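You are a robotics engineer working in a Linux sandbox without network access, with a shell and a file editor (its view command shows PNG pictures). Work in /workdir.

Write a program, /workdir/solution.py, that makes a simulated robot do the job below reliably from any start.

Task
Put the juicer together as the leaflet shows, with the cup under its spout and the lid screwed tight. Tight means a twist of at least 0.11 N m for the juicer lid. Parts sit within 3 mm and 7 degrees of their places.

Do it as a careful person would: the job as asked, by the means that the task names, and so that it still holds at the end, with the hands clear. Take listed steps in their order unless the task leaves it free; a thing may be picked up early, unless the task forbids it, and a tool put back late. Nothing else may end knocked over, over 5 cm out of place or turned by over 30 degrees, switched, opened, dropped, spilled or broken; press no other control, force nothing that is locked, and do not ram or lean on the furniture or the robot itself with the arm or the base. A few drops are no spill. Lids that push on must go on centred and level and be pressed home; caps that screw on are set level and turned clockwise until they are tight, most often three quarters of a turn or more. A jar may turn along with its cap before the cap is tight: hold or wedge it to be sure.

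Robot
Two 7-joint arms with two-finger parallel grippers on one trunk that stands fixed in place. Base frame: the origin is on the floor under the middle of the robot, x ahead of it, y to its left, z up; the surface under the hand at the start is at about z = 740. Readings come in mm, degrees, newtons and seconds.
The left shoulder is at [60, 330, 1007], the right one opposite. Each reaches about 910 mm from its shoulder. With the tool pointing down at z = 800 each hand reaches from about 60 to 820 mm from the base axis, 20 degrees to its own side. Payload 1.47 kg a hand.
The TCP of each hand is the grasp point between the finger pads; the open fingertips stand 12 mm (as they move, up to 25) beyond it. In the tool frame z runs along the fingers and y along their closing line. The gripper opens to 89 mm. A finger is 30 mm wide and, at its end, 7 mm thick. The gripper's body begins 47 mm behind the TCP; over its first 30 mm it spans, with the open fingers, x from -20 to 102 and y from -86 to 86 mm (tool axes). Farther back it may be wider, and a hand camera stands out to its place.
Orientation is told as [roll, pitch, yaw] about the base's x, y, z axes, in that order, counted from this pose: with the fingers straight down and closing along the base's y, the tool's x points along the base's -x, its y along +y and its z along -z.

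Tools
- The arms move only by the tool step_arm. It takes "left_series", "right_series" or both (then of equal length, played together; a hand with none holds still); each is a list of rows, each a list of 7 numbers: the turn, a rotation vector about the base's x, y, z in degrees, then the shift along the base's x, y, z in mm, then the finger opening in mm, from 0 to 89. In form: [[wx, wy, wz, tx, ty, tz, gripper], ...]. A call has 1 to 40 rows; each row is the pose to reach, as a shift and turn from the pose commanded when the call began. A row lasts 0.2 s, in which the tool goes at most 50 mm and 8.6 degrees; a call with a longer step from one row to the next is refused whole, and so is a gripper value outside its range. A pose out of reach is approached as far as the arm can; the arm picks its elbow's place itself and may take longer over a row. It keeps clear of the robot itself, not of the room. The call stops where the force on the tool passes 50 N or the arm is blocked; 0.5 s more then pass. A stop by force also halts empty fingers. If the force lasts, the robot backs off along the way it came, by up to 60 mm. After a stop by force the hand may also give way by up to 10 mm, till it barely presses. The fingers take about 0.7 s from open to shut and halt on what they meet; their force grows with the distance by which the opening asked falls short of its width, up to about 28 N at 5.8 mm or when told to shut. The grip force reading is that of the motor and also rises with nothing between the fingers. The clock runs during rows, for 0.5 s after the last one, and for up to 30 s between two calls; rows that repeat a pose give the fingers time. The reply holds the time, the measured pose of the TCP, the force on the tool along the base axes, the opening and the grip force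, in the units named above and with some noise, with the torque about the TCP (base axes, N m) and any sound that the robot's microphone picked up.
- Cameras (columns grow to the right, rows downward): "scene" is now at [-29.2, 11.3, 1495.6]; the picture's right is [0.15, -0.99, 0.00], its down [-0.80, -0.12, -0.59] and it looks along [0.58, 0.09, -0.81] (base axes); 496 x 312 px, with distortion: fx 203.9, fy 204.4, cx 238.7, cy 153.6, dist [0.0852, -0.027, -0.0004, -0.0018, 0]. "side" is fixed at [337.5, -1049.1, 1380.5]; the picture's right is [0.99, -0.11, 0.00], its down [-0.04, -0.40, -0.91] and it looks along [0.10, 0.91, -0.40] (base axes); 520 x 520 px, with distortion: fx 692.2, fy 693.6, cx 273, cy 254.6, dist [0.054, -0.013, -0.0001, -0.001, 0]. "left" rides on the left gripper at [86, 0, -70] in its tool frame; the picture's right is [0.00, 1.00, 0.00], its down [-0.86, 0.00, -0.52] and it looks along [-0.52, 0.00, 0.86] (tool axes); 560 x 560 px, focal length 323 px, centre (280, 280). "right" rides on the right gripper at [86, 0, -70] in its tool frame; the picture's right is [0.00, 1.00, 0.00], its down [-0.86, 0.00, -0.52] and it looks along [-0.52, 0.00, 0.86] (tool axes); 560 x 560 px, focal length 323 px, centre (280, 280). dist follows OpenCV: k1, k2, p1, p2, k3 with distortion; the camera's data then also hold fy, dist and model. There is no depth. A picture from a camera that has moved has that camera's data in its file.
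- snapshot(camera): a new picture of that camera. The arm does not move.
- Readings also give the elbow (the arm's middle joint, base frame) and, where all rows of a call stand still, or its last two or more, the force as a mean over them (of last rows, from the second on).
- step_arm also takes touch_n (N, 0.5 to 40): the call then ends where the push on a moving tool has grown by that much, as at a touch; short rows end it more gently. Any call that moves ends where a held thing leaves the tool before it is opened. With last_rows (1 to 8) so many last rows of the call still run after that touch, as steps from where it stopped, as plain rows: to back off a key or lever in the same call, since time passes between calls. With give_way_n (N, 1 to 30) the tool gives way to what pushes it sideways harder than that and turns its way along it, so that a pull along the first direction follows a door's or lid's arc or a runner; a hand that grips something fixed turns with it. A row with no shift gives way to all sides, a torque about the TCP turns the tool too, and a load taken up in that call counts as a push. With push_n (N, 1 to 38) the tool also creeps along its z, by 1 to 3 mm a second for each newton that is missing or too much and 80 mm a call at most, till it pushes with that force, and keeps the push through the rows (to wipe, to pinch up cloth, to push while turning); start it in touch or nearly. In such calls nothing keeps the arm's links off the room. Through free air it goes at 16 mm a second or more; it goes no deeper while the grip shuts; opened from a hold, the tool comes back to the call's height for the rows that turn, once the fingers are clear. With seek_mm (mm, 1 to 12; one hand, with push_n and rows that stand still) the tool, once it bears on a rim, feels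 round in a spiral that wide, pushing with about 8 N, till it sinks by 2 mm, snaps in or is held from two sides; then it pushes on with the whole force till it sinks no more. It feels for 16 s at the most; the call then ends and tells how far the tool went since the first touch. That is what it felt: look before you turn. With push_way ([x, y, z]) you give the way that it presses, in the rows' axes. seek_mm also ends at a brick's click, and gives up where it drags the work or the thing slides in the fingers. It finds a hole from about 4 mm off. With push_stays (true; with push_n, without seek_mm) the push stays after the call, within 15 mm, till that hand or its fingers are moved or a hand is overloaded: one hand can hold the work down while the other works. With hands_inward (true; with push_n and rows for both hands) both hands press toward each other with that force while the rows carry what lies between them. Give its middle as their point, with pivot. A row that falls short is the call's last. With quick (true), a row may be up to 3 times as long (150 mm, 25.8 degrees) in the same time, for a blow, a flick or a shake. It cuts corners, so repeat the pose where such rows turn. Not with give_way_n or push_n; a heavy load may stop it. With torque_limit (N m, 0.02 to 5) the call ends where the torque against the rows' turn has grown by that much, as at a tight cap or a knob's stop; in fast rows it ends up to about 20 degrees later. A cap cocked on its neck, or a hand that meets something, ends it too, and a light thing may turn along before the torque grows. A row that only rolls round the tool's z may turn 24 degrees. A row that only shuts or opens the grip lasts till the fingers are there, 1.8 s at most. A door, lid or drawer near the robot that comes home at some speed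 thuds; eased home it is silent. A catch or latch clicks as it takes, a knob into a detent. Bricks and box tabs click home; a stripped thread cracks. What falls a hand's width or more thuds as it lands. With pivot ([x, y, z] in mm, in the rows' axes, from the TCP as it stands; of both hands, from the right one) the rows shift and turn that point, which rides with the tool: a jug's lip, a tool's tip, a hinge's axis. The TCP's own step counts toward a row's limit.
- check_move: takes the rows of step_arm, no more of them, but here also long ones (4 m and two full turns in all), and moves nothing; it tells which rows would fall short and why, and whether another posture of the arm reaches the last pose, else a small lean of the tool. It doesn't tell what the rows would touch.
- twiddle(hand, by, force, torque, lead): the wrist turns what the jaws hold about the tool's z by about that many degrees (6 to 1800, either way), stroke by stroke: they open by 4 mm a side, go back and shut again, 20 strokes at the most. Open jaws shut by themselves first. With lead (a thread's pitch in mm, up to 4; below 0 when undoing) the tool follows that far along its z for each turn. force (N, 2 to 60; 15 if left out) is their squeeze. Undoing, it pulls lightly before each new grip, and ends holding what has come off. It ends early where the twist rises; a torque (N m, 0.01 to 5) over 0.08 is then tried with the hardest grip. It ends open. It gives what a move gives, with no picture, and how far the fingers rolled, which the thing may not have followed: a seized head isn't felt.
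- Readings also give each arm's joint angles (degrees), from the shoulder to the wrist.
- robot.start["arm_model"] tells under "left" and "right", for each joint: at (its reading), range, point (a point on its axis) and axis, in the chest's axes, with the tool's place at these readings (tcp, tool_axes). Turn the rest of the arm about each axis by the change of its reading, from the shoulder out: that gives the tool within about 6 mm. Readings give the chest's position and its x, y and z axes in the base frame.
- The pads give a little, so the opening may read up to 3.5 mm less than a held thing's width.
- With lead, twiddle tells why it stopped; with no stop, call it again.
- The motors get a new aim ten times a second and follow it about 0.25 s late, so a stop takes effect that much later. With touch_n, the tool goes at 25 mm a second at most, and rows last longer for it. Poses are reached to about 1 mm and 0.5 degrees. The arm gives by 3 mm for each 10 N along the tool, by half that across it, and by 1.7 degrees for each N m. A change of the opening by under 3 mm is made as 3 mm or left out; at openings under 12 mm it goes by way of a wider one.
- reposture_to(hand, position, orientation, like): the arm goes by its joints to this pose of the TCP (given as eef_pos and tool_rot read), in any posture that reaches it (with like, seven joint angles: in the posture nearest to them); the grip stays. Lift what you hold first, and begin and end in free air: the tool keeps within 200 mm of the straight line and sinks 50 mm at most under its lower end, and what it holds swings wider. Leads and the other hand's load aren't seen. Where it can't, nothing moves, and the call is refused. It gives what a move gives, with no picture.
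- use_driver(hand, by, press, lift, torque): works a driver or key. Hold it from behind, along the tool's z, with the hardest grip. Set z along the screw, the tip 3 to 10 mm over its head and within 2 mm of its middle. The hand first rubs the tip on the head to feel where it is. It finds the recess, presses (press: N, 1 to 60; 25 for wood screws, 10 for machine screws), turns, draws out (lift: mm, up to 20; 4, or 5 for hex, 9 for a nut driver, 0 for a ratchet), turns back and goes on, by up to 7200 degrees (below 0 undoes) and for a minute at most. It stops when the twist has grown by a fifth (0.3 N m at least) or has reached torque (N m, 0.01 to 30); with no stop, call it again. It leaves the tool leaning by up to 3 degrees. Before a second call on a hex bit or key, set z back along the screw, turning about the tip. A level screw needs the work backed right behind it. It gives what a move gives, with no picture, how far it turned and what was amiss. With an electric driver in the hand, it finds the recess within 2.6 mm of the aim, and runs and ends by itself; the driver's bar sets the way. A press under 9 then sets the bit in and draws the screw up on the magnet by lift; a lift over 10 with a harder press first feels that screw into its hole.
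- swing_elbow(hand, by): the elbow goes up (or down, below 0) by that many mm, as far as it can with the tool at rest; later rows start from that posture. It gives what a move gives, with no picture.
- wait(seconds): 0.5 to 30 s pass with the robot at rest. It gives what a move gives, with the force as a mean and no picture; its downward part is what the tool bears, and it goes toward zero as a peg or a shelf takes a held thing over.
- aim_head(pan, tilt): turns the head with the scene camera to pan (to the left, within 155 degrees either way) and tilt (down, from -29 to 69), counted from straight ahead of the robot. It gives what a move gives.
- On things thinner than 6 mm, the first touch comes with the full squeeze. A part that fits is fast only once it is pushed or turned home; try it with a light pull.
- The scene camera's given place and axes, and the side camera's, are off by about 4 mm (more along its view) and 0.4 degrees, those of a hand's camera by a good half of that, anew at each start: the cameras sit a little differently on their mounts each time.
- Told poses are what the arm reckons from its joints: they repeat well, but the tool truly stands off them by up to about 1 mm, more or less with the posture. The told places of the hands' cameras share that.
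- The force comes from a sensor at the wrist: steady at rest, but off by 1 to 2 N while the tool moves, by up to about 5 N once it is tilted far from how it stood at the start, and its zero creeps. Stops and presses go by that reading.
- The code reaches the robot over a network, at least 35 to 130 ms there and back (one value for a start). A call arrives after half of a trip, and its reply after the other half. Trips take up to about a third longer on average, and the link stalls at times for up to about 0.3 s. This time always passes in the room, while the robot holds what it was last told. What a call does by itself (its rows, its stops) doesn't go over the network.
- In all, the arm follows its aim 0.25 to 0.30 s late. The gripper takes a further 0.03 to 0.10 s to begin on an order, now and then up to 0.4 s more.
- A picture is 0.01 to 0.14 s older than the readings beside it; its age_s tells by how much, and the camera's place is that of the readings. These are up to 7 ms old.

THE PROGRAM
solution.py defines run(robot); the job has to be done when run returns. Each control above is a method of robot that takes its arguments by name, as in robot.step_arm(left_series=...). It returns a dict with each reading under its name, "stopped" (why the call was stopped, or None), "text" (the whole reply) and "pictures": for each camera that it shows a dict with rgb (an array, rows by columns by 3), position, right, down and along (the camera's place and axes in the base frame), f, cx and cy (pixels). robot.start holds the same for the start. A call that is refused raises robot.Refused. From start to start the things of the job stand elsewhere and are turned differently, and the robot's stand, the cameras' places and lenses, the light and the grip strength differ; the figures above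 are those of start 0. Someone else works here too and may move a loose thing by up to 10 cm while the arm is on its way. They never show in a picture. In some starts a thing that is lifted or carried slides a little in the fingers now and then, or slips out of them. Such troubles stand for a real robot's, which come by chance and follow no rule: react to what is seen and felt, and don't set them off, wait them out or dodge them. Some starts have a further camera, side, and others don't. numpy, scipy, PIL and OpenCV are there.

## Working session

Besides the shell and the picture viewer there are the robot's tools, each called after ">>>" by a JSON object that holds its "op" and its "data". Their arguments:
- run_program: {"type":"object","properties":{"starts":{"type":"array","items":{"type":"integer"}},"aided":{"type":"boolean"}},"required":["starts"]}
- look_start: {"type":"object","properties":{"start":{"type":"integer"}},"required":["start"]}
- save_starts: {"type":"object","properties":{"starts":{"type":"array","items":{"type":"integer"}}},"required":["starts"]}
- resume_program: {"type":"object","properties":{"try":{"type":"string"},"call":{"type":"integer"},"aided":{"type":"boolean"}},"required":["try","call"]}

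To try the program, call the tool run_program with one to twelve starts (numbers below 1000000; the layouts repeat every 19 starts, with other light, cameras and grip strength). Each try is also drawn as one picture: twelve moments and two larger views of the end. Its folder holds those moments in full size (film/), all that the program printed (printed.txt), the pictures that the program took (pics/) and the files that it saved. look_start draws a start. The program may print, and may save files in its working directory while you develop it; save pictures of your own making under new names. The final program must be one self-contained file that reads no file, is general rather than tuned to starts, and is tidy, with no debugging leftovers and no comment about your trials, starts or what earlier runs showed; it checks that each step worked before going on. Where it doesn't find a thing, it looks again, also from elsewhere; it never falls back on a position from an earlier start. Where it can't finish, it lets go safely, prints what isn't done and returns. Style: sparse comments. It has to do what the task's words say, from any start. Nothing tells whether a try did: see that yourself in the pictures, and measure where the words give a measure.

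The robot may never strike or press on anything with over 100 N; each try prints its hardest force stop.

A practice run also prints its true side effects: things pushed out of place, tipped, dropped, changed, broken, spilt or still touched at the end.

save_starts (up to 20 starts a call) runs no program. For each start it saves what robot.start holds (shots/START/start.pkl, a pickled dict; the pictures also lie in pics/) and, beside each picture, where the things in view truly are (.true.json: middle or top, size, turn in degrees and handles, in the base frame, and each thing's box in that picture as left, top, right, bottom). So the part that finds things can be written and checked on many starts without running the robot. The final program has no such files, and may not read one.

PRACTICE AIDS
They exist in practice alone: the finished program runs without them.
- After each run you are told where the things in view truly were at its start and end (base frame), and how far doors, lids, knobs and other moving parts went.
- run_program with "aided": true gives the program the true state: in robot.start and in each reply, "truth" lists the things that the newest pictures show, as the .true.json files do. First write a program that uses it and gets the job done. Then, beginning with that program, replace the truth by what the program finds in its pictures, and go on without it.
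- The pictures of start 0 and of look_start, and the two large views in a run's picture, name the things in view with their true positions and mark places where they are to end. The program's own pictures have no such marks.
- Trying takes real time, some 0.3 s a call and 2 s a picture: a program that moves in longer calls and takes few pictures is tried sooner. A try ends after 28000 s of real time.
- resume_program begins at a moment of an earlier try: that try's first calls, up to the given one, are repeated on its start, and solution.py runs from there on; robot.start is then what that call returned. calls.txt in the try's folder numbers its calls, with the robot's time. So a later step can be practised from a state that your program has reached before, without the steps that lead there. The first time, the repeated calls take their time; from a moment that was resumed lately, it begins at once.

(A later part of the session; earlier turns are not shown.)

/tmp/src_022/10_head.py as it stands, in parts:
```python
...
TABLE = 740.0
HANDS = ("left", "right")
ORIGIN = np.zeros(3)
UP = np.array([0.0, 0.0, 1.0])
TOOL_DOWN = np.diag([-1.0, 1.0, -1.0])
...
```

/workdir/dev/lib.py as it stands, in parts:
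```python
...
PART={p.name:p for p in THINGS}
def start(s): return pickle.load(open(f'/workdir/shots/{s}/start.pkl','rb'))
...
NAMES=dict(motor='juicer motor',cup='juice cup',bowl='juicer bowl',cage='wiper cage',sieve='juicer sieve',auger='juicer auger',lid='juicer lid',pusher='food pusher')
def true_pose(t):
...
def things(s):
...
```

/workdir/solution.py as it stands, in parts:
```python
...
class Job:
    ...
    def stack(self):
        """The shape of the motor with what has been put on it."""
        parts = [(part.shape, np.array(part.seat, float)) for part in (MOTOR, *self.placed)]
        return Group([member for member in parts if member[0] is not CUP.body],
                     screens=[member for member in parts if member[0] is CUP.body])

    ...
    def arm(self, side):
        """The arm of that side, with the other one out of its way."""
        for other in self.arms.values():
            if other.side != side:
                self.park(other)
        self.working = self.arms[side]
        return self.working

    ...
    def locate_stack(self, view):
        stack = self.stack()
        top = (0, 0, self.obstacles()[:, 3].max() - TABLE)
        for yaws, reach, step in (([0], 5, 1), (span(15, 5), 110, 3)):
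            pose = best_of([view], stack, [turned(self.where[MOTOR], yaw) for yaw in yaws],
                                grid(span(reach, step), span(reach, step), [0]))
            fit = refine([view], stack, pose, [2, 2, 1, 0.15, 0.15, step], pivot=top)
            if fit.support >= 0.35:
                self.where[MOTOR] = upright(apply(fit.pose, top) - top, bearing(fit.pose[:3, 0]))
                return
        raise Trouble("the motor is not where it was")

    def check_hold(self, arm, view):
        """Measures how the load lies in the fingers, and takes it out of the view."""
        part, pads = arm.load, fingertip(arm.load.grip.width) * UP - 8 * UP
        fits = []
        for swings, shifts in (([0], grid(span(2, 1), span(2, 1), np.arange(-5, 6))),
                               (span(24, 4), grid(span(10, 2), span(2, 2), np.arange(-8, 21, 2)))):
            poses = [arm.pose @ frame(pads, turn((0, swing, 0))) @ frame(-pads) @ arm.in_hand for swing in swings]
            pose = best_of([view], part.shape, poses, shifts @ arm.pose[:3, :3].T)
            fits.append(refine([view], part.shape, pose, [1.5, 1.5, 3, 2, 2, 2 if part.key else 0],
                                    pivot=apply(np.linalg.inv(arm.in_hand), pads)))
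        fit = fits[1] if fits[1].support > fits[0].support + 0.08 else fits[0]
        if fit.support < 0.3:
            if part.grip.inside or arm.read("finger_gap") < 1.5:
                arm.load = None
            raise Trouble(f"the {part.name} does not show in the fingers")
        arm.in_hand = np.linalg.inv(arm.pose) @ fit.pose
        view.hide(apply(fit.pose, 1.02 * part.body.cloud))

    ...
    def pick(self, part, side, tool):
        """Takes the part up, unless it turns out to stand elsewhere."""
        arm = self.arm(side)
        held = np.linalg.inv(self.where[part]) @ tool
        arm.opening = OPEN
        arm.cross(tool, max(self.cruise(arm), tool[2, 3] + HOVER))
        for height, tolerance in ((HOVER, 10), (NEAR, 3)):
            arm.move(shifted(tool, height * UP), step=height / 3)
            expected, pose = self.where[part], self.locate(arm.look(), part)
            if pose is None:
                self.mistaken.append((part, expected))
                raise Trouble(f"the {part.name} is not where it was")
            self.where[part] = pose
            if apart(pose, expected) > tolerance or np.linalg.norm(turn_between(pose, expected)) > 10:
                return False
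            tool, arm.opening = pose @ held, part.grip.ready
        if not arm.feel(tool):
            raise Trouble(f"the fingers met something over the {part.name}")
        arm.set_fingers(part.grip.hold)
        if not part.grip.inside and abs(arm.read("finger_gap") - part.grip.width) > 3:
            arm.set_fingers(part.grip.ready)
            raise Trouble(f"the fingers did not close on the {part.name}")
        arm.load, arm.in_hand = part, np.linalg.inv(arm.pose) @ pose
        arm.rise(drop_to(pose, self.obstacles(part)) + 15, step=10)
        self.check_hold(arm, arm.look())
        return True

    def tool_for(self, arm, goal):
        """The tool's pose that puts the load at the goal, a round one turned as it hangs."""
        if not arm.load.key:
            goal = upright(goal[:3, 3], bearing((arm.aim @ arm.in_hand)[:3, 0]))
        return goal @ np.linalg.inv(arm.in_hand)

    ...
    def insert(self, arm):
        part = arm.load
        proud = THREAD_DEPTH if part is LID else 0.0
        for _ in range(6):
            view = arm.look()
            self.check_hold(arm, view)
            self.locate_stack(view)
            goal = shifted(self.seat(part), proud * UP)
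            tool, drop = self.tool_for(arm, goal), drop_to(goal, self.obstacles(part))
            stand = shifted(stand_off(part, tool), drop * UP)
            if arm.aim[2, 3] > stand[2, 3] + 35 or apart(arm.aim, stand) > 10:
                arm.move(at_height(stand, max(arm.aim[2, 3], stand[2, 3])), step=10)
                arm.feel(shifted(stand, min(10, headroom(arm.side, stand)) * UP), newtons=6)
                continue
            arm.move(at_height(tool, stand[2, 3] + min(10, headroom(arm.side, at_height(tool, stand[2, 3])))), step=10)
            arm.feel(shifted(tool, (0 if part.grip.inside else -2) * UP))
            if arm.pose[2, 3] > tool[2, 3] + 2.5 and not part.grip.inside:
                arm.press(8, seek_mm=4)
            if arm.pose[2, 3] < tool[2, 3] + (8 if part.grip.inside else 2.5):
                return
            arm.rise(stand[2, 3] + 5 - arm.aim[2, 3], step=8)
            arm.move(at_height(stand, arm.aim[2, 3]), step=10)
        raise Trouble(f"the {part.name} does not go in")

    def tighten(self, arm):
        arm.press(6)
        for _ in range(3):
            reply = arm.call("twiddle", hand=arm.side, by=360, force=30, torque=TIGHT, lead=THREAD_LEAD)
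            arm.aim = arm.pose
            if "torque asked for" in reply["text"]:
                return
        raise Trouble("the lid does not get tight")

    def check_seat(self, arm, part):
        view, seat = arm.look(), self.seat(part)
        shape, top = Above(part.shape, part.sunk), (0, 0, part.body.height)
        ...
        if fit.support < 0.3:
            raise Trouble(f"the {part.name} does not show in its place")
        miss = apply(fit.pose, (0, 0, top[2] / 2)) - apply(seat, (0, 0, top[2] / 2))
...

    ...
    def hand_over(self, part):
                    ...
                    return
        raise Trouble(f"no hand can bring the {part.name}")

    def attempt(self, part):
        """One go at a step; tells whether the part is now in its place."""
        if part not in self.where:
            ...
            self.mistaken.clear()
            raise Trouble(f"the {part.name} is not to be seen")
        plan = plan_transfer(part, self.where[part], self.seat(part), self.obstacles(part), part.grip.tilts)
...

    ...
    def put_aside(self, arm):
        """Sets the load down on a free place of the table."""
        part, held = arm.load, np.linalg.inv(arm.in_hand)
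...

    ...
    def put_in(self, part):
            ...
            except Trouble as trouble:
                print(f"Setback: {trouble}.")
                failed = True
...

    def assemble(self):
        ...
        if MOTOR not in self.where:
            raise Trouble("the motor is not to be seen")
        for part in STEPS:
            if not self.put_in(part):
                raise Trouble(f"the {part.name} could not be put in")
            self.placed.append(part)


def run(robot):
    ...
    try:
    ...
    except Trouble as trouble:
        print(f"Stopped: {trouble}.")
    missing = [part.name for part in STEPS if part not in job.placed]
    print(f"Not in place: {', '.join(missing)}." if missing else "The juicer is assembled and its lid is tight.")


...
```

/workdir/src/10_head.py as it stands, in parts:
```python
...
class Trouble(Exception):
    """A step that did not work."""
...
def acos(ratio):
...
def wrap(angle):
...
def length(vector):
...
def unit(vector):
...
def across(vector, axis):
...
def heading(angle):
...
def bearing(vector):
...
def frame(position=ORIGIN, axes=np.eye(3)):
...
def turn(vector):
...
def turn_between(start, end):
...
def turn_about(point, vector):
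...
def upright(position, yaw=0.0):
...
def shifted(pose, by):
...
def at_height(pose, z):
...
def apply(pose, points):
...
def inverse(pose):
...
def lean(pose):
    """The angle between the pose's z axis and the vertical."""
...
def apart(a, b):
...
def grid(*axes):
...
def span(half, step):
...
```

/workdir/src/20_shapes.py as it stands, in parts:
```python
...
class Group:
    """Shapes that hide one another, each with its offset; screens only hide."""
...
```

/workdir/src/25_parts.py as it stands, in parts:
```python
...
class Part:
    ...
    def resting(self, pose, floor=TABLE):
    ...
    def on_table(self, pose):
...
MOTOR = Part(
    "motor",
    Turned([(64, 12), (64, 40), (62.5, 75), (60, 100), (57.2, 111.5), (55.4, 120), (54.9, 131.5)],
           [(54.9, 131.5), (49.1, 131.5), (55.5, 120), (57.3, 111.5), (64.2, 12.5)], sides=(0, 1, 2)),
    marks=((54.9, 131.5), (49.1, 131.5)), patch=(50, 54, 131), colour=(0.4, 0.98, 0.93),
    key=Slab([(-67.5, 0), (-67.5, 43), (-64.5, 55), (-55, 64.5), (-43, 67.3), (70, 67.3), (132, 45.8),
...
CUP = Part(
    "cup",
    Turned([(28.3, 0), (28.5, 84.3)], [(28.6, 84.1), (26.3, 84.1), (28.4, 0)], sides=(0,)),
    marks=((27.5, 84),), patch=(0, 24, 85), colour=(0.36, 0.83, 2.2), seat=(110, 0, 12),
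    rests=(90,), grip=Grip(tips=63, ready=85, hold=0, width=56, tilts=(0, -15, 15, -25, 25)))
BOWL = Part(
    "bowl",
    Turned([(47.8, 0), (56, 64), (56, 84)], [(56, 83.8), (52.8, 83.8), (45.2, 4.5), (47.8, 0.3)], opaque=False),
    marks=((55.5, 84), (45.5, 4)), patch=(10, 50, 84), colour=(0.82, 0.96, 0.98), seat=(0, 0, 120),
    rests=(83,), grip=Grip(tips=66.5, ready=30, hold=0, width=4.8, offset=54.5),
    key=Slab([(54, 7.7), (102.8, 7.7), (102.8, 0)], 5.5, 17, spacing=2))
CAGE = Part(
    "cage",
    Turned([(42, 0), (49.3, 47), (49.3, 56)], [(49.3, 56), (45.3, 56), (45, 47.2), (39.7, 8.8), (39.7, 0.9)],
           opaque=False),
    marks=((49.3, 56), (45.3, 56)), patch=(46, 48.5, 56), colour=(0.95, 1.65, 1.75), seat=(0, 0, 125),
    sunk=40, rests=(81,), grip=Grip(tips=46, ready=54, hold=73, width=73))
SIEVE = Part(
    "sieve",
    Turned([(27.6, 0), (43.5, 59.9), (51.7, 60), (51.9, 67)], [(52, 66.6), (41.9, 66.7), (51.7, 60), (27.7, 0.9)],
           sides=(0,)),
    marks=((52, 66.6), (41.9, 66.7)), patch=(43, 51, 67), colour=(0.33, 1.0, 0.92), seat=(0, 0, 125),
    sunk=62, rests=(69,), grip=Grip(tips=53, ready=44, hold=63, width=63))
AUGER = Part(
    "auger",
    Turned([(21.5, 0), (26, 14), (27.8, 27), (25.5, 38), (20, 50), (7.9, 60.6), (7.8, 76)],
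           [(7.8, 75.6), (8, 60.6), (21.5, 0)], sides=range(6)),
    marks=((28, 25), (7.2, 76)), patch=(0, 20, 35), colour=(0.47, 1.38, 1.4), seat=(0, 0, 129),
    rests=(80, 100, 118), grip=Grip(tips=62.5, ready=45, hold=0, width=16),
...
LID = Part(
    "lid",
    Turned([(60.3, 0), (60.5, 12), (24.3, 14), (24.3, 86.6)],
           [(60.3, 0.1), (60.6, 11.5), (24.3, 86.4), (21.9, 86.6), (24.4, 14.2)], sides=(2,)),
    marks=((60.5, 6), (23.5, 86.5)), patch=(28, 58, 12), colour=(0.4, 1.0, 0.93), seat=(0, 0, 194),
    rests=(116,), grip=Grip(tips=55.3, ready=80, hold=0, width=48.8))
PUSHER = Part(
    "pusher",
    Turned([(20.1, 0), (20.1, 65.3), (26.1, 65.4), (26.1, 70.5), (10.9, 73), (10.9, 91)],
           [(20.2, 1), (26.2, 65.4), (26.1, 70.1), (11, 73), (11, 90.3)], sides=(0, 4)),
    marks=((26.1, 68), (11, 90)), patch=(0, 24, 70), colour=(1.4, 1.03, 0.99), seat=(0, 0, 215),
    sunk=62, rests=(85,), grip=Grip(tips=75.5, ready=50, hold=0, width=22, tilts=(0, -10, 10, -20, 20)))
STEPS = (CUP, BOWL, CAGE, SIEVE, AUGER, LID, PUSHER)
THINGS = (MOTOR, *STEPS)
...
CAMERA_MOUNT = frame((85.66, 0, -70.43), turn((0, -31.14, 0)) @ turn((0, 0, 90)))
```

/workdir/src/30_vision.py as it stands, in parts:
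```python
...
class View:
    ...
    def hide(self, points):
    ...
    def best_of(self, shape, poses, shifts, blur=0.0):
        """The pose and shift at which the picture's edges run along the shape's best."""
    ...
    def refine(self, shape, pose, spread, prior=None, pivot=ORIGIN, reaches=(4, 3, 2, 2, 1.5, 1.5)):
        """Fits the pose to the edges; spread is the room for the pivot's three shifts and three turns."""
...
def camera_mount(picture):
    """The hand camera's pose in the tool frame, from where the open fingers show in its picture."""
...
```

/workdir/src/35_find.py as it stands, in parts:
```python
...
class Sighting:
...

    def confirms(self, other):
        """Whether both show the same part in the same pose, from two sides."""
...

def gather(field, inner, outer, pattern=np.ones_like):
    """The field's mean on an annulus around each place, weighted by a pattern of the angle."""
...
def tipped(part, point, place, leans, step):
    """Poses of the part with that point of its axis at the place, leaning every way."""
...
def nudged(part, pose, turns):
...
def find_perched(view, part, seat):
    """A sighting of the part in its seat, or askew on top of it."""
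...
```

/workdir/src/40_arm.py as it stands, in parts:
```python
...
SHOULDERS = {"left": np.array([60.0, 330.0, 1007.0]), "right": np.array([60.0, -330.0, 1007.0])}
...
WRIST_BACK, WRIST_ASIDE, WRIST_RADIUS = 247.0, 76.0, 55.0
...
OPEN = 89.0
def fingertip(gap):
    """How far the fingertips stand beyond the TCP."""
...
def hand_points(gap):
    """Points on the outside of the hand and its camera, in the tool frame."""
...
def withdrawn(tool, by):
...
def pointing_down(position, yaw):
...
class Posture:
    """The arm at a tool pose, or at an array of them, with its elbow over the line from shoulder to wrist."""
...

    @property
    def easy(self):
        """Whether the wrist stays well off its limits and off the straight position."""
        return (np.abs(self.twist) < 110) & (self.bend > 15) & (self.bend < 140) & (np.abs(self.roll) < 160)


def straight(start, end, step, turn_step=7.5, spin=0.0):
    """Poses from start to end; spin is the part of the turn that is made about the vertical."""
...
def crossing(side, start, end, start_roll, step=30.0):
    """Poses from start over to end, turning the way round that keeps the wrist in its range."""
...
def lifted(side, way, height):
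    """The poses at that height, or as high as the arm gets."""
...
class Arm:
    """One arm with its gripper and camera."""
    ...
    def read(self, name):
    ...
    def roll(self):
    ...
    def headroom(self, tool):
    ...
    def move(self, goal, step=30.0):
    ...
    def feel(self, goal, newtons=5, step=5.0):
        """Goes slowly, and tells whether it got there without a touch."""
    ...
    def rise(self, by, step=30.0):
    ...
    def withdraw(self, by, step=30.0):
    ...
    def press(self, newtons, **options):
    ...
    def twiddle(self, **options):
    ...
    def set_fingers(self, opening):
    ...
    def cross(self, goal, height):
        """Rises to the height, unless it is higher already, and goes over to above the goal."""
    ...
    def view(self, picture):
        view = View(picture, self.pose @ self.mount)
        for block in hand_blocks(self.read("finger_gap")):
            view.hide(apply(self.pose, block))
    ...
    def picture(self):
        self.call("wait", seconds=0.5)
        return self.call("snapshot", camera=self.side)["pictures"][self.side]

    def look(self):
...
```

```bash
cd /workdir && python - <<'P'
s=open('src/40_arm.py').read()
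s=s.replace('''

    @property
    def easy(self):
        """Whether the wrist stays well off its limits and off the straight position."""
        return (np.abs(self.twist) < 110) & (self.bend > 15) & (self.bend < 140) & (np.abs(self.roll) < 160)
''','''
        self.easy = ((np.abs(self.twist) < 110) & (self.bend > 12) & (self.bend < 140) & (np.abs(self.roll) < 158)
                     & (dot(aside, across(forearm, axis)) > 0.99))
''')
open('src/40_arm.py','w').write(s)
P
cat > src/50_plan.py <<'P'
# ---------------------------------------------------------------- planning

YAWS = np.arange(0, 360, 10)
TURNS = np.array([upright(ORIGIN, yaw) for yaw in YAWS])
HOVER, NEAR = 60.0, 30.0
PAD_DEPTH, HALF_FINGER = 10.0, 15.0
LOOSE_TOP = TABLE + max(part.body.height for part in STEPS)
NEVER = 1e6


def outside(points, places):
    """How far the points lie outside the area that the places span."""
    corners = cv2.convexHull(np.float32(places))[:, 0]
    normals = unit((np.roll(corners, -1, 0) - corners)[:, ::-1] * [1, -1])
    return dot(points[..., None, :2] - corners, normals).max(-1)


def columns(part, pose):
    """Upright columns that enclose a thing, as x, y, radius and top."""
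    discs = [(0, radius, z) for radius, z in part.body.profile]
    discs += {MOTOR: [(0, 14, 152), (0, 85, 12), (90, 66, 14)], BOWL: [(85, 22, 18)]}.get(part, [])
    return [np.insert(apply(pose, (x, 0, z)) + radius * sin(lean(pose)) * UP, 2, radius) for x, radius, z in discs]


@dataclass
class Room:
    """What stands on the table, and the places where the table is known to have been free."""
    columns: np.ndarray
    places: list

    def beside(self, points):
        return length(points[..., None, :2] - self.columns[:, :2]) - self.columns[:, 2]

    def clearance(self, points):
        return np.maximum(self.beside(points), points[..., 2:] - self.columns[:, 3]).min(-1, initial=NEVER)

    def top(self, points, margin, least=TABLE):
        return np.where(self.beside(points) < margin, self.columns[:, 3], least).max(-1, initial=least)

    def around(self, pose):
        """The room without what the pose stands on or in."""
        return Room(self.columns[self.beside(pose[:3, 3]) > 0], self.places)

    def drop_to(self, pose):
        """The way down to the pose from just over what it stands in."""
        return max(25.0, self.top(pose[:3, 3], 0) + 8 - pose[2, 3])

    def strays(self, points):
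        """How far low points reach into the unknown."""
        beyond = outside(points, self.places + [shoulder[:2] for shoulder in SHOULDERS.values()])
        return np.where(points[..., 2] < TABLE + 280, beyond, 0).max(-1, initial=0)

    def free_spots(self, part):
        """Places with room for the part, some way apart, those within best reach of both arms first."""
        spots = grid(np.arange(200, 900, 20), np.arange(-600, 600, 20), [TABLE])
        spare = self.beside(spots).min(1) - (104 if part.key else part.body.radius) - 20
        far = np.max([length((spots - shoulder)[:, :2]) for shoulder in SHOULDERS.values()], axis=0)
        chosen = []
        for i in np.argsort(np.maximum(far, 550) - np.minimum(spare, 60)):
            if spare[i] > 0 and outside(spots[i], self.places) < -10 and all(length(spots[i] - s) > 50 for s in chosen):
                chosen.append(spots[i])
        return chosen


@dataclass
class Hold:
    part: Part
    grip: Grip
    tool: np.ndarray            # the tool's pose in the part's frame

    @property
    def points(self):
        """The hand and its load, in the tool frame."""
        return np.vstack([hand_points(self.grip.width), apply(inverse(self.tool), self.part.body.cloud)])

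    def at(self, goal):
        """The tool's pose that stands the part at the goal."""
        tilted = frame(axes=turn(self.grip.slack * unit(np.cross(UP, self.tool[:3, 2]))))
        return goal @ self.part.resting(tilted, floor=0) @ self.tool

    def stand_off(self, tool):
        """The tool drawn aside far enough for its camera to see past the part."""
        return shifted(tool, -(40.0 if self.part.body.radius > 40 else 0.0) * heading(bearing(tool[..., :3, 0])))


def holds(part, grip):
    for tilt in grip.tilts:
        axes = turn((0, tilt, 0)) @ TOOL_DOWN
        pads = grip.tips + PAD_DEPTH * cos(tilt) + HALF_FINGER * abs(sin(tilt))
        for offset in sorted({grip.offset, -grip.offset}):
            yield Hold(part, grip, withdrawn(frame((0, offset, pads), axes), fingertip(grip.width) - PAD_DEPTH))


def strain(side, grip, stages, room):
    """What speaks against each of the ways to work; stages holds their tool poses, the lowest first."""
    arm = Posture(side, stages)
    points = apply(stages, hand_points(max(grip.ready, grip.hold)))
    gap = np.minimum(room.clearance(points).min(-1), room.clearance(arm.wrist) - WRIST_RADIUS).min(0)
    floor = points[0, ..., 2].min(-1) - TABLE
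    cost = (0.4 * np.maximum(25 - gap, 0) + 0.2 * np.maximum(15 - floor, 0) + 0.04 * room.strays(points[0])
            + 0.03 * np.maximum(80 - arm.headroom.min(0), 0) + 0.1 * np.maximum(np.abs(arm.roll).max(0) - 125, 0)
            + 0.2 * np.maximum(30 - arm.bend.min(0), 0) + 0.12 * (180 - lean(stages[0])))
    return np.where((arm.easy & (arm.headroom > 0)).all(0) & (gap > 4) & (floor > 4), cost, NEVER)


def takings(side, hold, source, room):
    """The tool poses and costs of taking the part, for each turn about its axis."""
    tools = source @ TURNS @ hold.tool
    return tools, strain(side, hold.grip, np.array([tools, withdrawn(tools, HOVER)]), room.around(source))


def placings(side, hold, goal, room):
    """The tool poses and costs of putting the part at the goal, for each turn about its axis."""
    tools = hold.at(goal @ TURNS)
    over = shifted(tools, room.drop_to(goal) * UP)
    stages = np.array([tools, over, hold.stand_off(over), withdrawn(tools, NEAR)])
    return tools, strain(side, hold.grip, stages, room.around(goal))


def cruise_height(way, points, room):
    """The TCP's height at which the points pass well over all that stands on the way, or may stand there."""
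    points = apply(at_height(way, 0), points)
    return (room.top(points, margin=40, least=LOOSE_TOP) + 30 - points[..., 2]).max()


def way_is_clear(side, hold, start, end, room):
    way = crossing(side, start, end, Posture(side, start).roll)
    way = lifted(side, way, cruise_height(way, hold.points, room))
    return Posture(side, way).easy.all() and room.clearance(apply(way, hold.points)).min() > 6


@dataclass
class Transfer:
    cost: float
    side: str
    hold: Hold
    goal: np.ndarray


def plan_transfer(part, grip, source, goal, room):
    """The cheapest way to take the part to the goal with one hand, if there is any."""
    options = []
    for side in HANDS:
        for hold in holds(part, grip):
            takes, take_costs = takings(side, hold, source, room)
            if take_costs.min() >= NEVER:
                continue
            puts, put_costs = placings(side, hold, goal, room)
            turns = wrap(bearing(puts[:, :3, 1]) - bearing(takes[:, :3, 1])[:, None])
            costs = take_costs[:, None] + put_costs + 0.005 * np.abs(turns)
            if part.key:
                key_from_camera = np.abs(wrap(YAWS + bearing(apply(hold.tool, CAMERA_MOUNT[:3, 3]))))
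                costs = np.where(np.eye(len(YAWS)), costs + 0.3 * np.maximum(key_from_camera - 50, 0), NEVER)
            options += [(costs[i, j], side, replace(hold, tool=TURNS[i] @ hold.tool), puts[j])
                        for i, j in np.argwhere(costs < NEVER) if j % 3 == 0 or j == costs[i].argmin()]
    for cost, side, hold, put in sorted(options, key=lambda option: option[0])[:80]:
        if way_is_clear(side, hold, source @ hold.tool, hold.stand_off(put), room):
            return Transfer(cost, side, hold, goal)
    return None


def plan_relay(part, source, seat, room):
    """A way to stand the part on a free place from which it can be taken to its seat."""
    fallen = lean(source) > 50
    steepest = (40 if part.grip.offset or part.grip.inside else 90) if fallen else 30
    grips = [replace(part.grip, tilts=span(steepest, 10))] + [part.side_grip] * (fallen and bool(part.side_grip))
    plans = []
    for place in room.free_spots(part)[:20]:
        spot = upright(place, bearing(seat[:3, 0]))
        if len(plans) < 5 and plan_transfer(part, part.grip, spot, seat, room):
            plans += filter(None, (plan_transfer(part, grip, source, spot, room) for grip in grips))
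    return min(plans, key=lambda plan: plan.cost, default=None)
P
cat > src/60_job.py <<'P'
# ---------------------------------------------------------------- the job

LOOKOUT_HEIGHT = 1130.0
LOOKOUTS = (("left", 480, 400, -90), ("left", 480, 120, -90), ("right", 480, -360, 90), ("right", 480, -80, 100),
            ("right", 480, -100, -90), ("right", 520, -330, -45), ("right", 450, -200, 180),
            ("left", 480, 200, 90), ("left", 520, 330, 45), ("left", 450, 200, 180))
PARKING = {"left": (320, 480, 1120), "right": (320, -480, 1120)}
SURE, PLAUSIBLE = 0.4, 0.28
GOES = 10
THREAD_DEPTH, THREAD_LEAD, TIGHT = 4.0, 3.0, 0.2


class Job:
    def __init__(self, robot):
        self.start = robot.start
        readings = {"stopped": None, **robot.start}
        self.arms = {side: Arm(robot, side, readings) for side in HANDS}
        self.working = self.arms["left"]
        self.where = {}
        self.placed = []
        self.places = []
        self.lid_turned = False

    # ---- what is known

    def seat(self, part):
        return self.where[MOTOR] @ frame(part.seat)

    def poses(self):
        return {**self.where, **{part: self.seat(part) for part in self.placed}}

    def room(self, without=None):
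        return Room(np.array([column for part, pose in self.poses().items() if part is not without
                              for column in columns(part, pose)]).reshape(-1, 4), self.places)

    def stack(self):
        """The shape of the motor with what has been put on it."""
        parts = [(part.shape, np.array(part.seat, float)) for part in (MOTOR, *self.placed)]
        return Group([member for member in parts if member[0] is not CUP.body],
                     screens=[member for member in parts if member[0] is CUP.body])

    # ---- getting about

    def travel(self, arm, goal):
        """Goes to above the goal, well over what stands on the way."""
        way = crossing(arm.side, arm.aim, goal, arm.roll)
        if arm.hold:
            arm.cross(goal, cruise_height(way, arm.hold.points, self.room(arm.hold.part)))
        else:
            arm.cross(goal, max(goal[2, 3], TABLE + 200, cruise_height(way, hand_points(OPEN), self.room())))

    def park(self, arm):
        if not arm.parked:
            spots = upright(PARKING[arm.side]) @ TURNS @ pointing_down(ORIGIN, 0)
            self.travel(arm, spots[np.abs(Posture(arm.side, spots).roll - np.clip(arm.roll, -110, 110)).argmin()])
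            arm.parked = True

    def arm(self, side):
        """The arm of that side, with the other one out of its way."""
        for other in self.arms.values():
            if other.side != side:
                self.park(other)
        self.working = self.arms[side]
        return self.working

    # ---- searching

    def go_to_lookout(self, side, tool):
        arm = self.arm(side)
        arm.opening = OPEN
        self.travel(arm, tool)
        return arm

    def lookout_for(self, target, eyes):
        """The hand and tool pose from which the target shows well, and not as from those eyes."""
        options = []
        for side, shoulder in SHOULDERS.items():
            for yaw in YAWS[::3]:
                out = (target - 30 * heading(yaw) - shoulder)[:2]
                tool = pointing_down((*(shoulder[:2] + unit(out) * np.clip(length(out), 260, 570)), LOOKOUT_HEIGHT), yaw)
                eye, arm = apply(tool, CAMERA_MOUNT[:3, 3]), Posture(side, tool)
                off_centre = acos(unit(target - eye) @ tool[:3, :3] @ (-sin(20), 0, cos(20)))
                hidden = self.room().clearance(np.linspace(target, eye, 20)[3:]).min() < 0
                novelty = min([200, *(length(eye - other) for other in eyes)])
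                cost = off_centre + 30 * hidden - 0.4 * novelty + 0.03 * abs(arm.roll - self.arms[side].roll)
                if arm.easy:
                    options.append((cost + 12 * (side != self.working.side), side, tool))
        return min(options, key=lambda option: option[0])[1:]

    def sort_out(self, sightings, rate):
        """The best rated sighting of each part that isn't in the place of some other thing."""
        taken, found = list(self.poses().items()), {}
        for merit, seen in sorted(((rate(seen), seen) for seen in sightings), key=lambda pair: -pair[0]):
            part, middle = seen.part, seen.part.middle(seen.pose)
            clashes = any(length((middle - other.middle(pose))[:2]) < max(part.body.radius, other.body.radius)
                          for other, pose in taken if other.on_table(pose) and part.on_table(seen.pose))
            if part not in found and merit >= PLAUSIBLE and not clashes:
                found[part] = merit, seen
                taken.append((part, seen.pose))
        return found

    def survey(self, wanted, finders, views=(), hints=()):
        """Looks from one place after another till each wanted part has been seen from two of them."""
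        def confirmed(seen):
            second = max((other.merit for other in sightings if other.confirms(seen)), default=0)
            return min(seen.merit, second) + 0.01 * seen.merit

        views, hints, rounds = list(views), list(hints), list(LOOKOUTS)
        sightings, eyes, followed = [], [], []
        while views or hints or rounds:
            if views:
                view = views.pop()
            elif hints:
                view = self.go_to_lookout(*self.lookout_for(hints.pop(0), eyes)).look()
            else:
                side, x, y, yaw = rounds.pop(0)
                view = self.go_to_lookout(side, pointing_down((x, y, LOOKOUT_HEIGHT), yaw)).look()
            eyes.append(view.eye)
            sightings += [seen for part in wanted for finder in finders for seen in finder(view, part)]
            found = self.sort_out(sightings, confirmed)
            missing = [part for part in wanted if part not in found or found[part][0] < SURE]
            if not missing:
                break
            leads = self.sort_out(sightings, lambda seen: seen.merit * (sum(map(seen.confirms_place, followed)) < 2))
            if not views and not hints and len(followed) < 8 and all(part in leads for part in missing):
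                followed.append(leads[missing[0]][1])
                hints.append(missing[0].middle(followed[-1].pose))
        for part, (_, seen) in found.items():
            self.where[part] = part.resting(seen.pose) if part.on_table(seen.pose) else seen.pose

    def search(self, part, near):
        """Looks for a part that has fallen or been moved."""
        def find_on_seat(view, _):
            return find_perched(view, part, self.seat(part))

        finders = [find_standing, find_lying]
        if length((near - self.seat(part)[:3, 3])[:2]) < 160:
            finders.append(find_on_seat)
        near = np.array([*near[:2], self.room().top(near, 0) + 30])
        self.survey([part], finders, hints=[near, near])
        if part not in self.where:
            raise Trouble(f"the {part.name} is not to be seen")

    # ---- measuring

    def calibrate(self):
        for side in HANDS:
            fit = camera_mount(self.start["pictures"][side])
            for _, x, y, yaw in [lookout for lookout in LOOKOUTS if lookout[0] == side][:3]:
                if fit.support > 0.75:
                    break
                arm = self.go_to_lookout(side, pointing_down((x, y, LOOKOUT_HEIGHT), yaw))
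                fit = max(fit, camera_mount(arm.picture()), key=lambda candidate: candidate.support)
            self.arms[side].mount = fit.pose

    def locate(self, view, part):
        """The loose part's pose in a close view."""
        expected = self.where[part]
        if not part.on_table(expected):
            shape, turns, shifts, spread = part.top, [ORIGIN], grid(*[span(6, 1)] * 3), [3, 3, 3, 3, 3, 3]
        elif lean(expected) > 10:
            shape, spread = part.shape, [3, 3, 1, 3, 3, 4]
            turns, shifts = grid([0], [0], span(15, 3)), grid(span(15, 1), span(15, 1), [0])
        else:
            shape, turns, shifts, spread = part.shape, [ORIGIN], grid(span(8, 1), span(8, 1), [0]), [3, 3, 1, 0, 0, 3]
        pose = view.best_of(shape, nudged(part, expected, turns), shifts)
        fit = view.refine(shape, pose, spread, pivot=part.body.middle)
        if fit.support < 0.35 or fit.count < 30:
            raise Trouble(f"the {part.name} is not where it was")
        return part.resting(fit.pose) if part.on_table(expected) else fit.pose

    def locate_stack(self, view):
        stack = self.stack()
        top = max(part.seat[2] + part.body.height for part in (MOTOR, *self.placed)) * UP
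        for yaws, reach, step in (([0], 5, 1), (span(15, 5), 110, 3)):
            pose = view.best_of(stack, [self.where[MOTOR] @ upright(ORIGIN, yaw) for yaw in yaws],
                                grid(span(reach, step), span(reach, step), [0]))
            fit = view.refine(stack, pose, [2, 2, 1, 0.15, 0.15, step], pivot=top)
            if fit.support >= 0.35:
                self.where[MOTOR] = upright(apply(fit.pose, top) - top, bearing(fit.pose[:3, 0]))
                return
        raise Trouble("the motor is not where it was")

    def check_hold(self, arm, view):
        """Measures how the load lies in the fingers, and takes it out of the view."""
        hold, tool = arm.hold, arm.pose
        part, pads = hold.part, (fingertip(hold.grip.width) - 8) * UP
        fits = []
        for swings, shifts in (([0], grid(span(2, 1), span(2, 1), span(5, 1))),
                               (span(24, 4), grid(span(10, 2), span(2, 2), np.arange(-8, 21, 2)))):
            poses = [tool @ turn_about(pads, (0, swing, 0)) @ inverse(hold.tool) for swing in swings]
            pose = view.best_of(part.shape, poses, shifts @ tool[:3, :3].T)
            fits.append(view.refine(part.shape, pose, [1.5, 1.5, 3, 2, 2, 2], pivot=apply(hold.tool, pads)))
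        fit = fits[1] if fits[1].support > fits[0].support + 0.08 else fits[0]
        if fit.support < 0.3:
            if hold.grip.inside or arm.read("finger_gap") < 1.5:
                arm.hold = None
            raise Trouble(f"the {part.name} does not show in the fingers")
        hold.tool = inverse(fit.pose) @ tool
        view.hide(apply(fit.pose, 1.02 * part.body.cloud))

    def check_seat(self, arm, part):
        view, seat = arm.look(), self.seat(part)
        pose = view.best_of(part.top, [self.where[part]], grid(span(3, 1), span(3, 1), span(6, 1)))
        fit = view.refine(part.top, pose, [2, 2, 3, 2, 2, 2], prior=self.where[part], pivot=part.body.height * UP)
        if fit.support < 0.3:
            raise Trouble(f"the {part.name} does not show in its place")
        self.where[part] = fit.pose
        miss = part.middle(fit.pose) - part.middle(seat)
        twist = abs(wrap(bearing(fit.pose[:3, 0]) - bearing(seat[:3, 0]))) if part.key else 0
        if length(miss[:2]) > 2.7 or abs(miss[2]) > 4.5 or max(lean(fit.pose), twist) > 6:
            print(f"The {part.name} sits {length(miss):.1f} mm and {max(lean(fit.pose), twist):.0f} degrees off.")
            return False
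        return True

    # ---- handling

    def pick(self, side, hold):
        """Takes the part up, unless it turns out to be elsewhere."""
        arm, part, grip = self.arm(side), hold.part, hold.grip
        arm.opening = OPEN
        self.travel(arm, withdrawn(self.where[part] @ hold.tool, HOVER))
        for distance, tolerance in ((HOVER, 10), (NEAR, 3)):
            expected = self.where[part]
            arm.move(withdrawn(expected @ hold.tool, distance), step=distance / 3)
            pose = self.where[part] = self.locate(arm.look(), part)
            if length(part.middle(pose) - part.middle(expected)) > tolerance or length(turn_between(pose, expected)) > 10:
                return False
            arm.opening = grip.ready
        arm.move(withdrawn(pose @ hold.tool, NEAR), step=10)
        if not arm.feel(pose @ hold.tool):
            raise Trouble(f"the fingers met something over the {part.name}")
        arm.set_fingers(grip.hold)
        if not grip.inside and abs(arm.read("finger_gap") - grip.width) > 4:
            arm.set_fingers(grip.ready)
            raise Trouble(f"the fingers did not close on the {part.name}")
        if part is LID and self.lid_turned:
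            self.unscrew(arm)
        arm.hold = replace(hold, tool=inverse(pose) @ arm.pose)
        arm.rise(self.room(part).drop_to(pose) + 15, step=10)
        self.check_hold(arm, arm.look())
        return True

    def tool_for(self, arm, goal):
        """The tool's pose that puts the load at the goal, a round one turned as it hangs."""
        tool = arm.hold.at(goal)
        yaw = 0 if arm.hold.part.key else bearing(arm.aim[:3, 1]) - bearing(tool[:3, 1])
        return turn_about(goal[:3, 3], yaw * UP) @ tool

    def carry(self, arm, goal):
        hold, room = arm.hold, self.room(arm.hold.part)
        tools, costs = placings(arm.side, hold, goal, room)
        costs += 0.005 * np.abs(Posture(arm.side, tools).roll - arm.roll)
        for i in [0] if hold.part.key else costs.argsort():
            if costs[i] < NEVER and way_is_clear(arm.side, hold, arm.aim, hold.stand_off(tools[i]), room):
                return self.travel(arm, hold.stand_off(tools[i]))
        raise Trouble(f"the {hold.part.name} can't be put down as it is held")

    def lower(self, arm, tool):
        """Lowers the load till it stands; one that is held from inside hangs too loosely to be pressed."""
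        arm.feel(shifted(tool, (0 if arm.hold.grip.inside else -2) * UP))

    def let_go(self, arm):
        hold, arm.hold = arm.hold, None
        self.where[hold.part] = arm.pose @ inverse(hold.tool)
        arm.set_fingers(hold.grip.ready)
        self.back_off(arm)

    def back_off(self, arm):
        arm.withdraw(35, step=7)
        arm.opening = OPEN
        arm.rise(35)

    def insert(self, arm):
        hold, part = arm.hold, arm.hold.part
        for _ in range(6):
            view = arm.look()
            self.check_hold(arm, view)
            self.locate_stack(view)
            goal = shifted(self.seat(part), (THREAD_DEPTH if part is LID else 0) * UP)
            tool = self.tool_for(arm, goal)
            over = shifted(tool, self.room(part).drop_to(goal) * UP)
            aside = hold.stand_off(over)
            spare = np.clip(min(arm.headroom(over), arm.headroom(aside)), 0, 10) * UP
            if arm.aim[2, 3] > over[2, 3] + 35 or apart(arm.aim, aside) > 10:
                arm.move(at_height(aside, max(arm.aim[2, 3], over[2, 3])), step=10)
                arm.feel(shifted(aside, spare), newtons=6)
                continue
            arm.move(shifted(over, spare), step=10)
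            self.lower(arm, tool)
            if arm.pose[2, 3] > tool[2, 3] + 2.5 and not hold.grip.inside:
                arm.press(8, seek_mm=4)
            if arm.pose[2, 3] < tool[2, 3] + (8 if hold.grip.inside else 2.5):
                return
            arm.rise(over[2, 3] + 5 - arm.aim[2, 3], step=8)
            arm.move(at_height(aside, arm.aim[2, 3]), step=10)
        raise Trouble(f"the {part.name} does not go in")

    def tighten(self, arm):
        arm.press(6)
        self.lid_turned = True
        for _ in range(3):
            reply = arm.twiddle(by=360, force=30, torque=TIGHT, lead=THREAD_LEAD)
            if "torque asked for" in reply["text"]:
                return
        raise Trouble("the lid does not get tight")

    def unscrew(self, arm):
        arm.twiddle(by=-400, force=30, lead=-THREAD_LEAD)
        arm.set_fingers(LID.grip.hold)
        self.lid_turned = False

    def set_down(self, arm, spot):
        part = arm.hold.part
        self.carry(arm, spot)
        self.check_hold(arm, arm.look())
        tool = self.tool_for(arm, spot)
        arm.move(at_height(tool, arm.aim[2, 3]))
        self.lower(arm, tool)
        self.let_go(arm)
        self.where[part] = upright(spot[:3, 3], bearing(spot[:3, 0]) if part.key else 0)

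    def attempt(self, part):
        """One go at a step; tells whether the part is now in its place."""
        source, seat, room = self.where[part], self.seat(part), self.room(part)
        direct = lean(source) < 50 and plan_transfer(part, part.grip, source, seat, room)
        plan = direct or plan_relay(part, source, seat, room)
        if not plan:
            raise Trouble(f"no hand can bring the {part.name}")
        if not self.pick(plan.side, plan.hold):
            return False
        arm = self.working
        if not direct:
            self.set_down(arm, plan.goal)
            return False
        self.carry(arm, seat)
        self.insert(arm)
        if part is LID:
            self.tighten(arm)
        self.let_go(arm)
        return self.check_seat(arm, part)

    # ---- when a step goes wrong

    def put_aside(self, arm):
        """Sets the load down on a free place of the table."""
        room = self.room(arm.hold.part)
        for place in room.free_spots(arm.hold.part):
            costs = placings(arm.side, arm.hold, upright(place), room)[1]
            if costs.min() < NEVER:
                return self.set_down(arm, upright(place, YAWS[costs.argmin()]))
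        raise Trouble(f"there is no room for the {arm.hold.part.name}")

    def recover(self, part):
        """Frees the hand and finds the part again."""
        arm = self.working
        if arm.hold:
            return self.put_aside(arm)
        self.where.pop(part, None)
        near = arm.pose[:3, 3]
        self.back_off(arm)
        self.search(part, near)

    def put_in(self, part):
        failed = part not in self.where
        for _ in range(GOES):
            try:
                if failed:
                    self.recover(part)
                failed = False
                if self.attempt(part):
                    return
            except Trouble as trouble:
                print(f"Setback: {trouble}.")
                failed = True
        raise Trouble(f"the {part.name} could not be put in")

    def assemble(self):
        self.calibrate()
        self.survey(THINGS, [find_standing], [arm.view(self.start["pictures"][side]) for side, arm in self.arms.items()])
        if MOTOR not in self.where:
            raise Trouble("the motor is not to be seen")
        self.places = [pose[:2, 3] for pose in self.where.values()]
        for part in STEPS:
            self.put_in(part)
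            self.placed.append(part)

    def clear_hands(self):
        arm = self.working
        if arm.hold:
            arm.feel(at_height(arm.aim, TABLE + arm.aim[2, 3] - apply(arm.aim, arm.hold.points)[:, 2].min()))
            self.let_go(arm)
        self.park(arm)
        for other in self.arms.values():
            self.park(other)


def run(robot):
    job = Job(robot)
    for stage in (job.assemble, job.clear_hands):
        try:
            stage()
        except Trouble as trouble:
            print(f"Stopped: {trouble}.")
    missing = [part.name for part in STEPS if part not in job.placed]
    print(f"Not in place: {', '.join(missing)}." if missing else "The juicer is assembled and its lid is tight.")
P
python - <<'P'
s=open('/workdir/src/35_find.py').read()
a=s.index('    def confirms(self'); b=s.index('def gather')
s=s[:a]+'''    def matches(self, other):
        return (self.part is other.part and acos(self.pose[:3, 2] @ other.pose[:3, 2]) < 25
                and length(self.part.middle(self.pose) - self.part.middle(other.pose)) < 14)


'''+s[b:]
open('/workdir/src/35_find.py','w').write(s)
s=open('/workdir/src/60_job.py').read()
s=s.replace("second = max((other.merit for other in sightings if other.confirms(seen)), default=0)","second = max((other.merit for other in sightings\n                          if other.matches(seen) and length(other.eye - seen.eye) > 100), default=0)").replace("seen.confirms_place","seen.matches")
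open('/workdir/src/60_job.py','w').write(s)
P
cat > /tmp/t.py <<'P'
exec(open('/workdir/dev/lib.py').read())
import time
# plans on the true start layouts
for s in range(19):
    th={k:true_pose(t) for k,b in NAMES.items() for t in things(s) if t['name']==b}
    if len(th)<8: print(s,'missing',set(NAMES)-set(th)); continue
    j=Job.__new__(Job); j.where={PART[k]:p for k,p in th.items()}; j.placed=[]; j.places=[p[:2,3] for p in th.values()]
    out=[]; t=time.time()
    for p in STEPS:
        pl=plan_transfer(p,p.grip,j.where[p],j.seat(p),j.room(p)); r=''
        if not pl: pl=plan_relay(p,j.where[p],j.seat(p),j.room(p)); r='R'
        out.append(f"{p.name[:3]}:{r}"+(f"{pl.side[0]}{pl.cost:.0f}/{180-lean(pl.hold.tool):.0f}" if pl else 'NONE')); j.placed.append(p)
    print(s,*out,f'{time.time()-t:.1f}s')
P
python /tmp/t.py
```

```text
Traceback (most recent call last):
  File "/tmp/t.py", line 11, in <module>
    if not pl: pl=plan_relay(p,j.where[p],j.seat(p),j.room(p)); r='R'
                  ~~~~~~~~~~^^^^^^^^^^^^^^^^^^^^^^^^^^^^^^^^^^
  File "/workdir/src/50_plan.py", line 166, in plan_relay
    grips = [replace(part.grip, tilts=span(steepest, 10))] + [part.side_grip] * (fallen and bool(part.side_grip))
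                                                             ~~~~~~~~~~~~~~~~~^~~~~~~~~~~~~~~~~~~~~~~~~~~~~~~~~~~
TypeError: can't multiply sequence by non-int of type 'numpy.bool'
```

```bash
cd /workdir && python - <<'P'
s=open('/workdir/src/50_plan.py').read()
s=s.replace('''    grips = [replace(part.grip, tilts=span(steepest, 10))] + [part.side_grip] * (fallen and bool(part.side_grip))
''','''    grips = [replace(part.grip, tilts=span(steepest, 10))]
    if fallen and part.side_grip:
        grips.append(part.side_grip)
''')
open('/workdir/src/50_plan.py','w').write(s)
P
python /tmp/t.py
```

```text
0 cup:l14/15 bow:l4/0 cag:l0/0 sie:Rr3/0 aug:l0/0 lid:l0/0 pus:l0/0 3.4s
1 cup:Rr6/10 bow:l1/0 cag:l1/0 sie:Rr0/0 aug:l0/0 lid:l0/0 pus:l4/10 6.1s
2 cup:r7/15 bow:l3/0 cag:l0/0 sie:l0/0 aug:l2/0 lid:l0/0 pus:r2/0 0.8s
3 cup:r11/0 bow:l1/0 cag:r0/0 sie:r3/0 aug:l2/0 lid:l0/0 pus:r4/0 0.6s
4 cup:r13/0 bow:r4/0 cag:l0/0 sie:r3/0 aug:l3/0 lid:r0/0 pus:r3/0 0.6s
5 cup:Rr4/0 bow:l4/0 cag:l0/0 sie:r2/0 aug:l2/0 lid:l0/0 pus:r6/10 3.6s
6 cup:r10/0 bow:l1/0 cag:l0/0 sie:r0/0 aug:l2/0 lid:l0/0 pus:r3/0 0.6s
7 cup:r7/15 bow:l0/0 cag:l3/0 sie:l0/0 aug:l0/0 lid:r0/0 pus:l0/0 0.7s
8 cup:r4/15 bow:l4/0 cag:l3/0 sie:r3/0 aug:l0/0 lid:r1/0 pus:r3/0 0.7s
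9 cup:r11/0 bow:l5/0 cag:l0/0 sie:r3/0 aug:l2/0 lid:r0/0 pus:r2/0 0.6s
10 cup:r7/15 bow:l6/0 cag:l1/0 sie:l2/0 aug:l3/0 lid:l0/0 pus:l2/0 0.6s
11 cup:r7/15 bow:l2/0 cag:r4/0 sie:r7/0 aug:Rl2/0 lid:r2/0 pus:r7/10 2.6s
12 cup:l7/0 bow:l3/0 cag:l5/0 sie:Rr3/0 aug:l2/0 lid:l2/0 pus:l2/0 3.0s
13 cup:r7/15 bow:l1/0 cag:l0/0 sie:r1/0 aug:l2/0 lid:l0/0 pus:r2/0 0.6s
14 cup:r7/0 bow:l5/0 cag:l0/0 sie:r2/0 aug:l2/0 lid:r0/0 pus:l0/0 0.6s
15 cup:r8/15 bow:r1/0 cag:l0/0 sie:r4/0 aug:l0/0 lid:l0/0 pus:r0/0 0.6s
16 cup:r5/15 bow:l5/0 cag:l2/0 sie:r4/0 aug:l4/0 lid:r0/0 pus:r2/0 0.7s
17 cup:l7/0 bow:l5/0 cag:l2/0 sie:l2/0 aug:l2/0 lid:l0/0 pus:Rr3/0 2.9s
18 cup:r6/15 bow:r3/0 cag:l0/0 sie:l0/0 aug:l2/0 lid:l0/0 pus:r1/0 0.7s
```

```bash
cd /workdir && cat > /tmp/t2.py <<'P'
exec(open('/workdir/dev/lib.py').read())
import time
rng=np.random.default_rng(int(sys.argv[1]))
for p,L in [(CUP,90),(PUSHER,85),(AUGER,118),(AUGER,80),(SIEVE,69),(LID,116),(BOWL,83),(CAGE,81)][int(sys.argv[1])::2]:
  out=[];t=time.time()
  for s in range(12):
    th={k:true_pose(t) for k,b in NAMES.items() for t in things(s) if t['name']==b}
    j=Job.__new__(Job); j.where={PART[k]:q for k,q in th.items()}; j.placed=list(STEPS[:STEPS.index(p)]); j.places=[q[:2,3] for q in th.values()]
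    room=j.room(p)
    while 1:
        c=j.where[p][:3,3]+rng.uniform(0,1)*(j.seat(p)-j.where[p])[:3,3]+rng.normal(0,50,3)
        src=p.resting(tipped(p,p.body.middle,c,[L],10)[rng.integers(36)])@upright(ORIGIN,rng.uniform(0,360))
        if room.beside(apply(src,p.body.cloud)).min()>3 and c[0]>230: break
    pl=plan_relay(p,src,j.seat(p),room)
    out.append(f"{pl.side[0]}{pl.cost:.0f}:{180-lean(src@pl.hold.tool):.0f}/{180-lean(pl.hold.at(pl.goal)):.0f}" if pl else f'NONE({room.beside(apply(src,p.body.cloud)).min():.0f})')
  print(p.name,L,*out,f'{(time.time()-t)/12:.1f}s',flush=True)
P
export OMP_NUM_THREADS=1; python /tmp/t2.py 0 & python /tmp/t2.py 1; wait
```

```text
pusher 85 NONE(14) r11:25/60 r11:15/70 l10:15/70 l11:17/70 l11:16/70 NONE(54) r18:13/80 l21:29/80 l10:16/70 r13:18/70 r11:17/70 6.2s
cup 90 NONE(14) l17:26/70 l20:20/70 r29:12/90 NONE(10) l18:40/50 l17:40/50 r18:3/90 r21:41/50 r22:16/80 NONE(18) r17:30/60 6.3s
auger 118 r14:28/70 r16:39/60 l17:38/60 l19:38/60 l18:29/70 l18:29/70 l15:38/60 r14:28/70 l14:38/60 r13:28/70 l17:39/60 l18:38/60 4.2s
auger 80 r10:20/60 r9:12/50 l11:10/50 r15:16/70 r12:11/70 l10:30/50 NONE(13) l10:21/60 l10:40/40 r10:2/60 r11:40/40 r11:30/50 4.5s
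sieve 69 NONE(20) r8:29/40 l18:60/40 NONE(19) r11:59/10 r12:49/20 l17:37/40 r8:29/40 r12:30/40 r10:29/40 r14:39/40 l10:56/20 2.3s
bowl 83 NONE(10) NONE(6) NONE(50) l17:65/30 NONE(16) l13:43/40 l22:46/40 r11:84/10 l23:47/40 l11:44/40 NONE(31) l23:51/40 1.7s
lid 116 r17:29/90 r16:26/90 l16:26/90 NONE(36) l26:33/90 l18:33/90 NONE(7) r19:28/90 l19:26/90 r15:26/90 NONE(4) NONE(8) 4.6s
cage 81 r11:46/40 l14:42/40 l13:41/40 r10:52/30 NONE(46) l15:41/40 NONE(51) l18:46/40 NONE(28) NONE(18) r10:43/40 l10:42/40 2.4s
```

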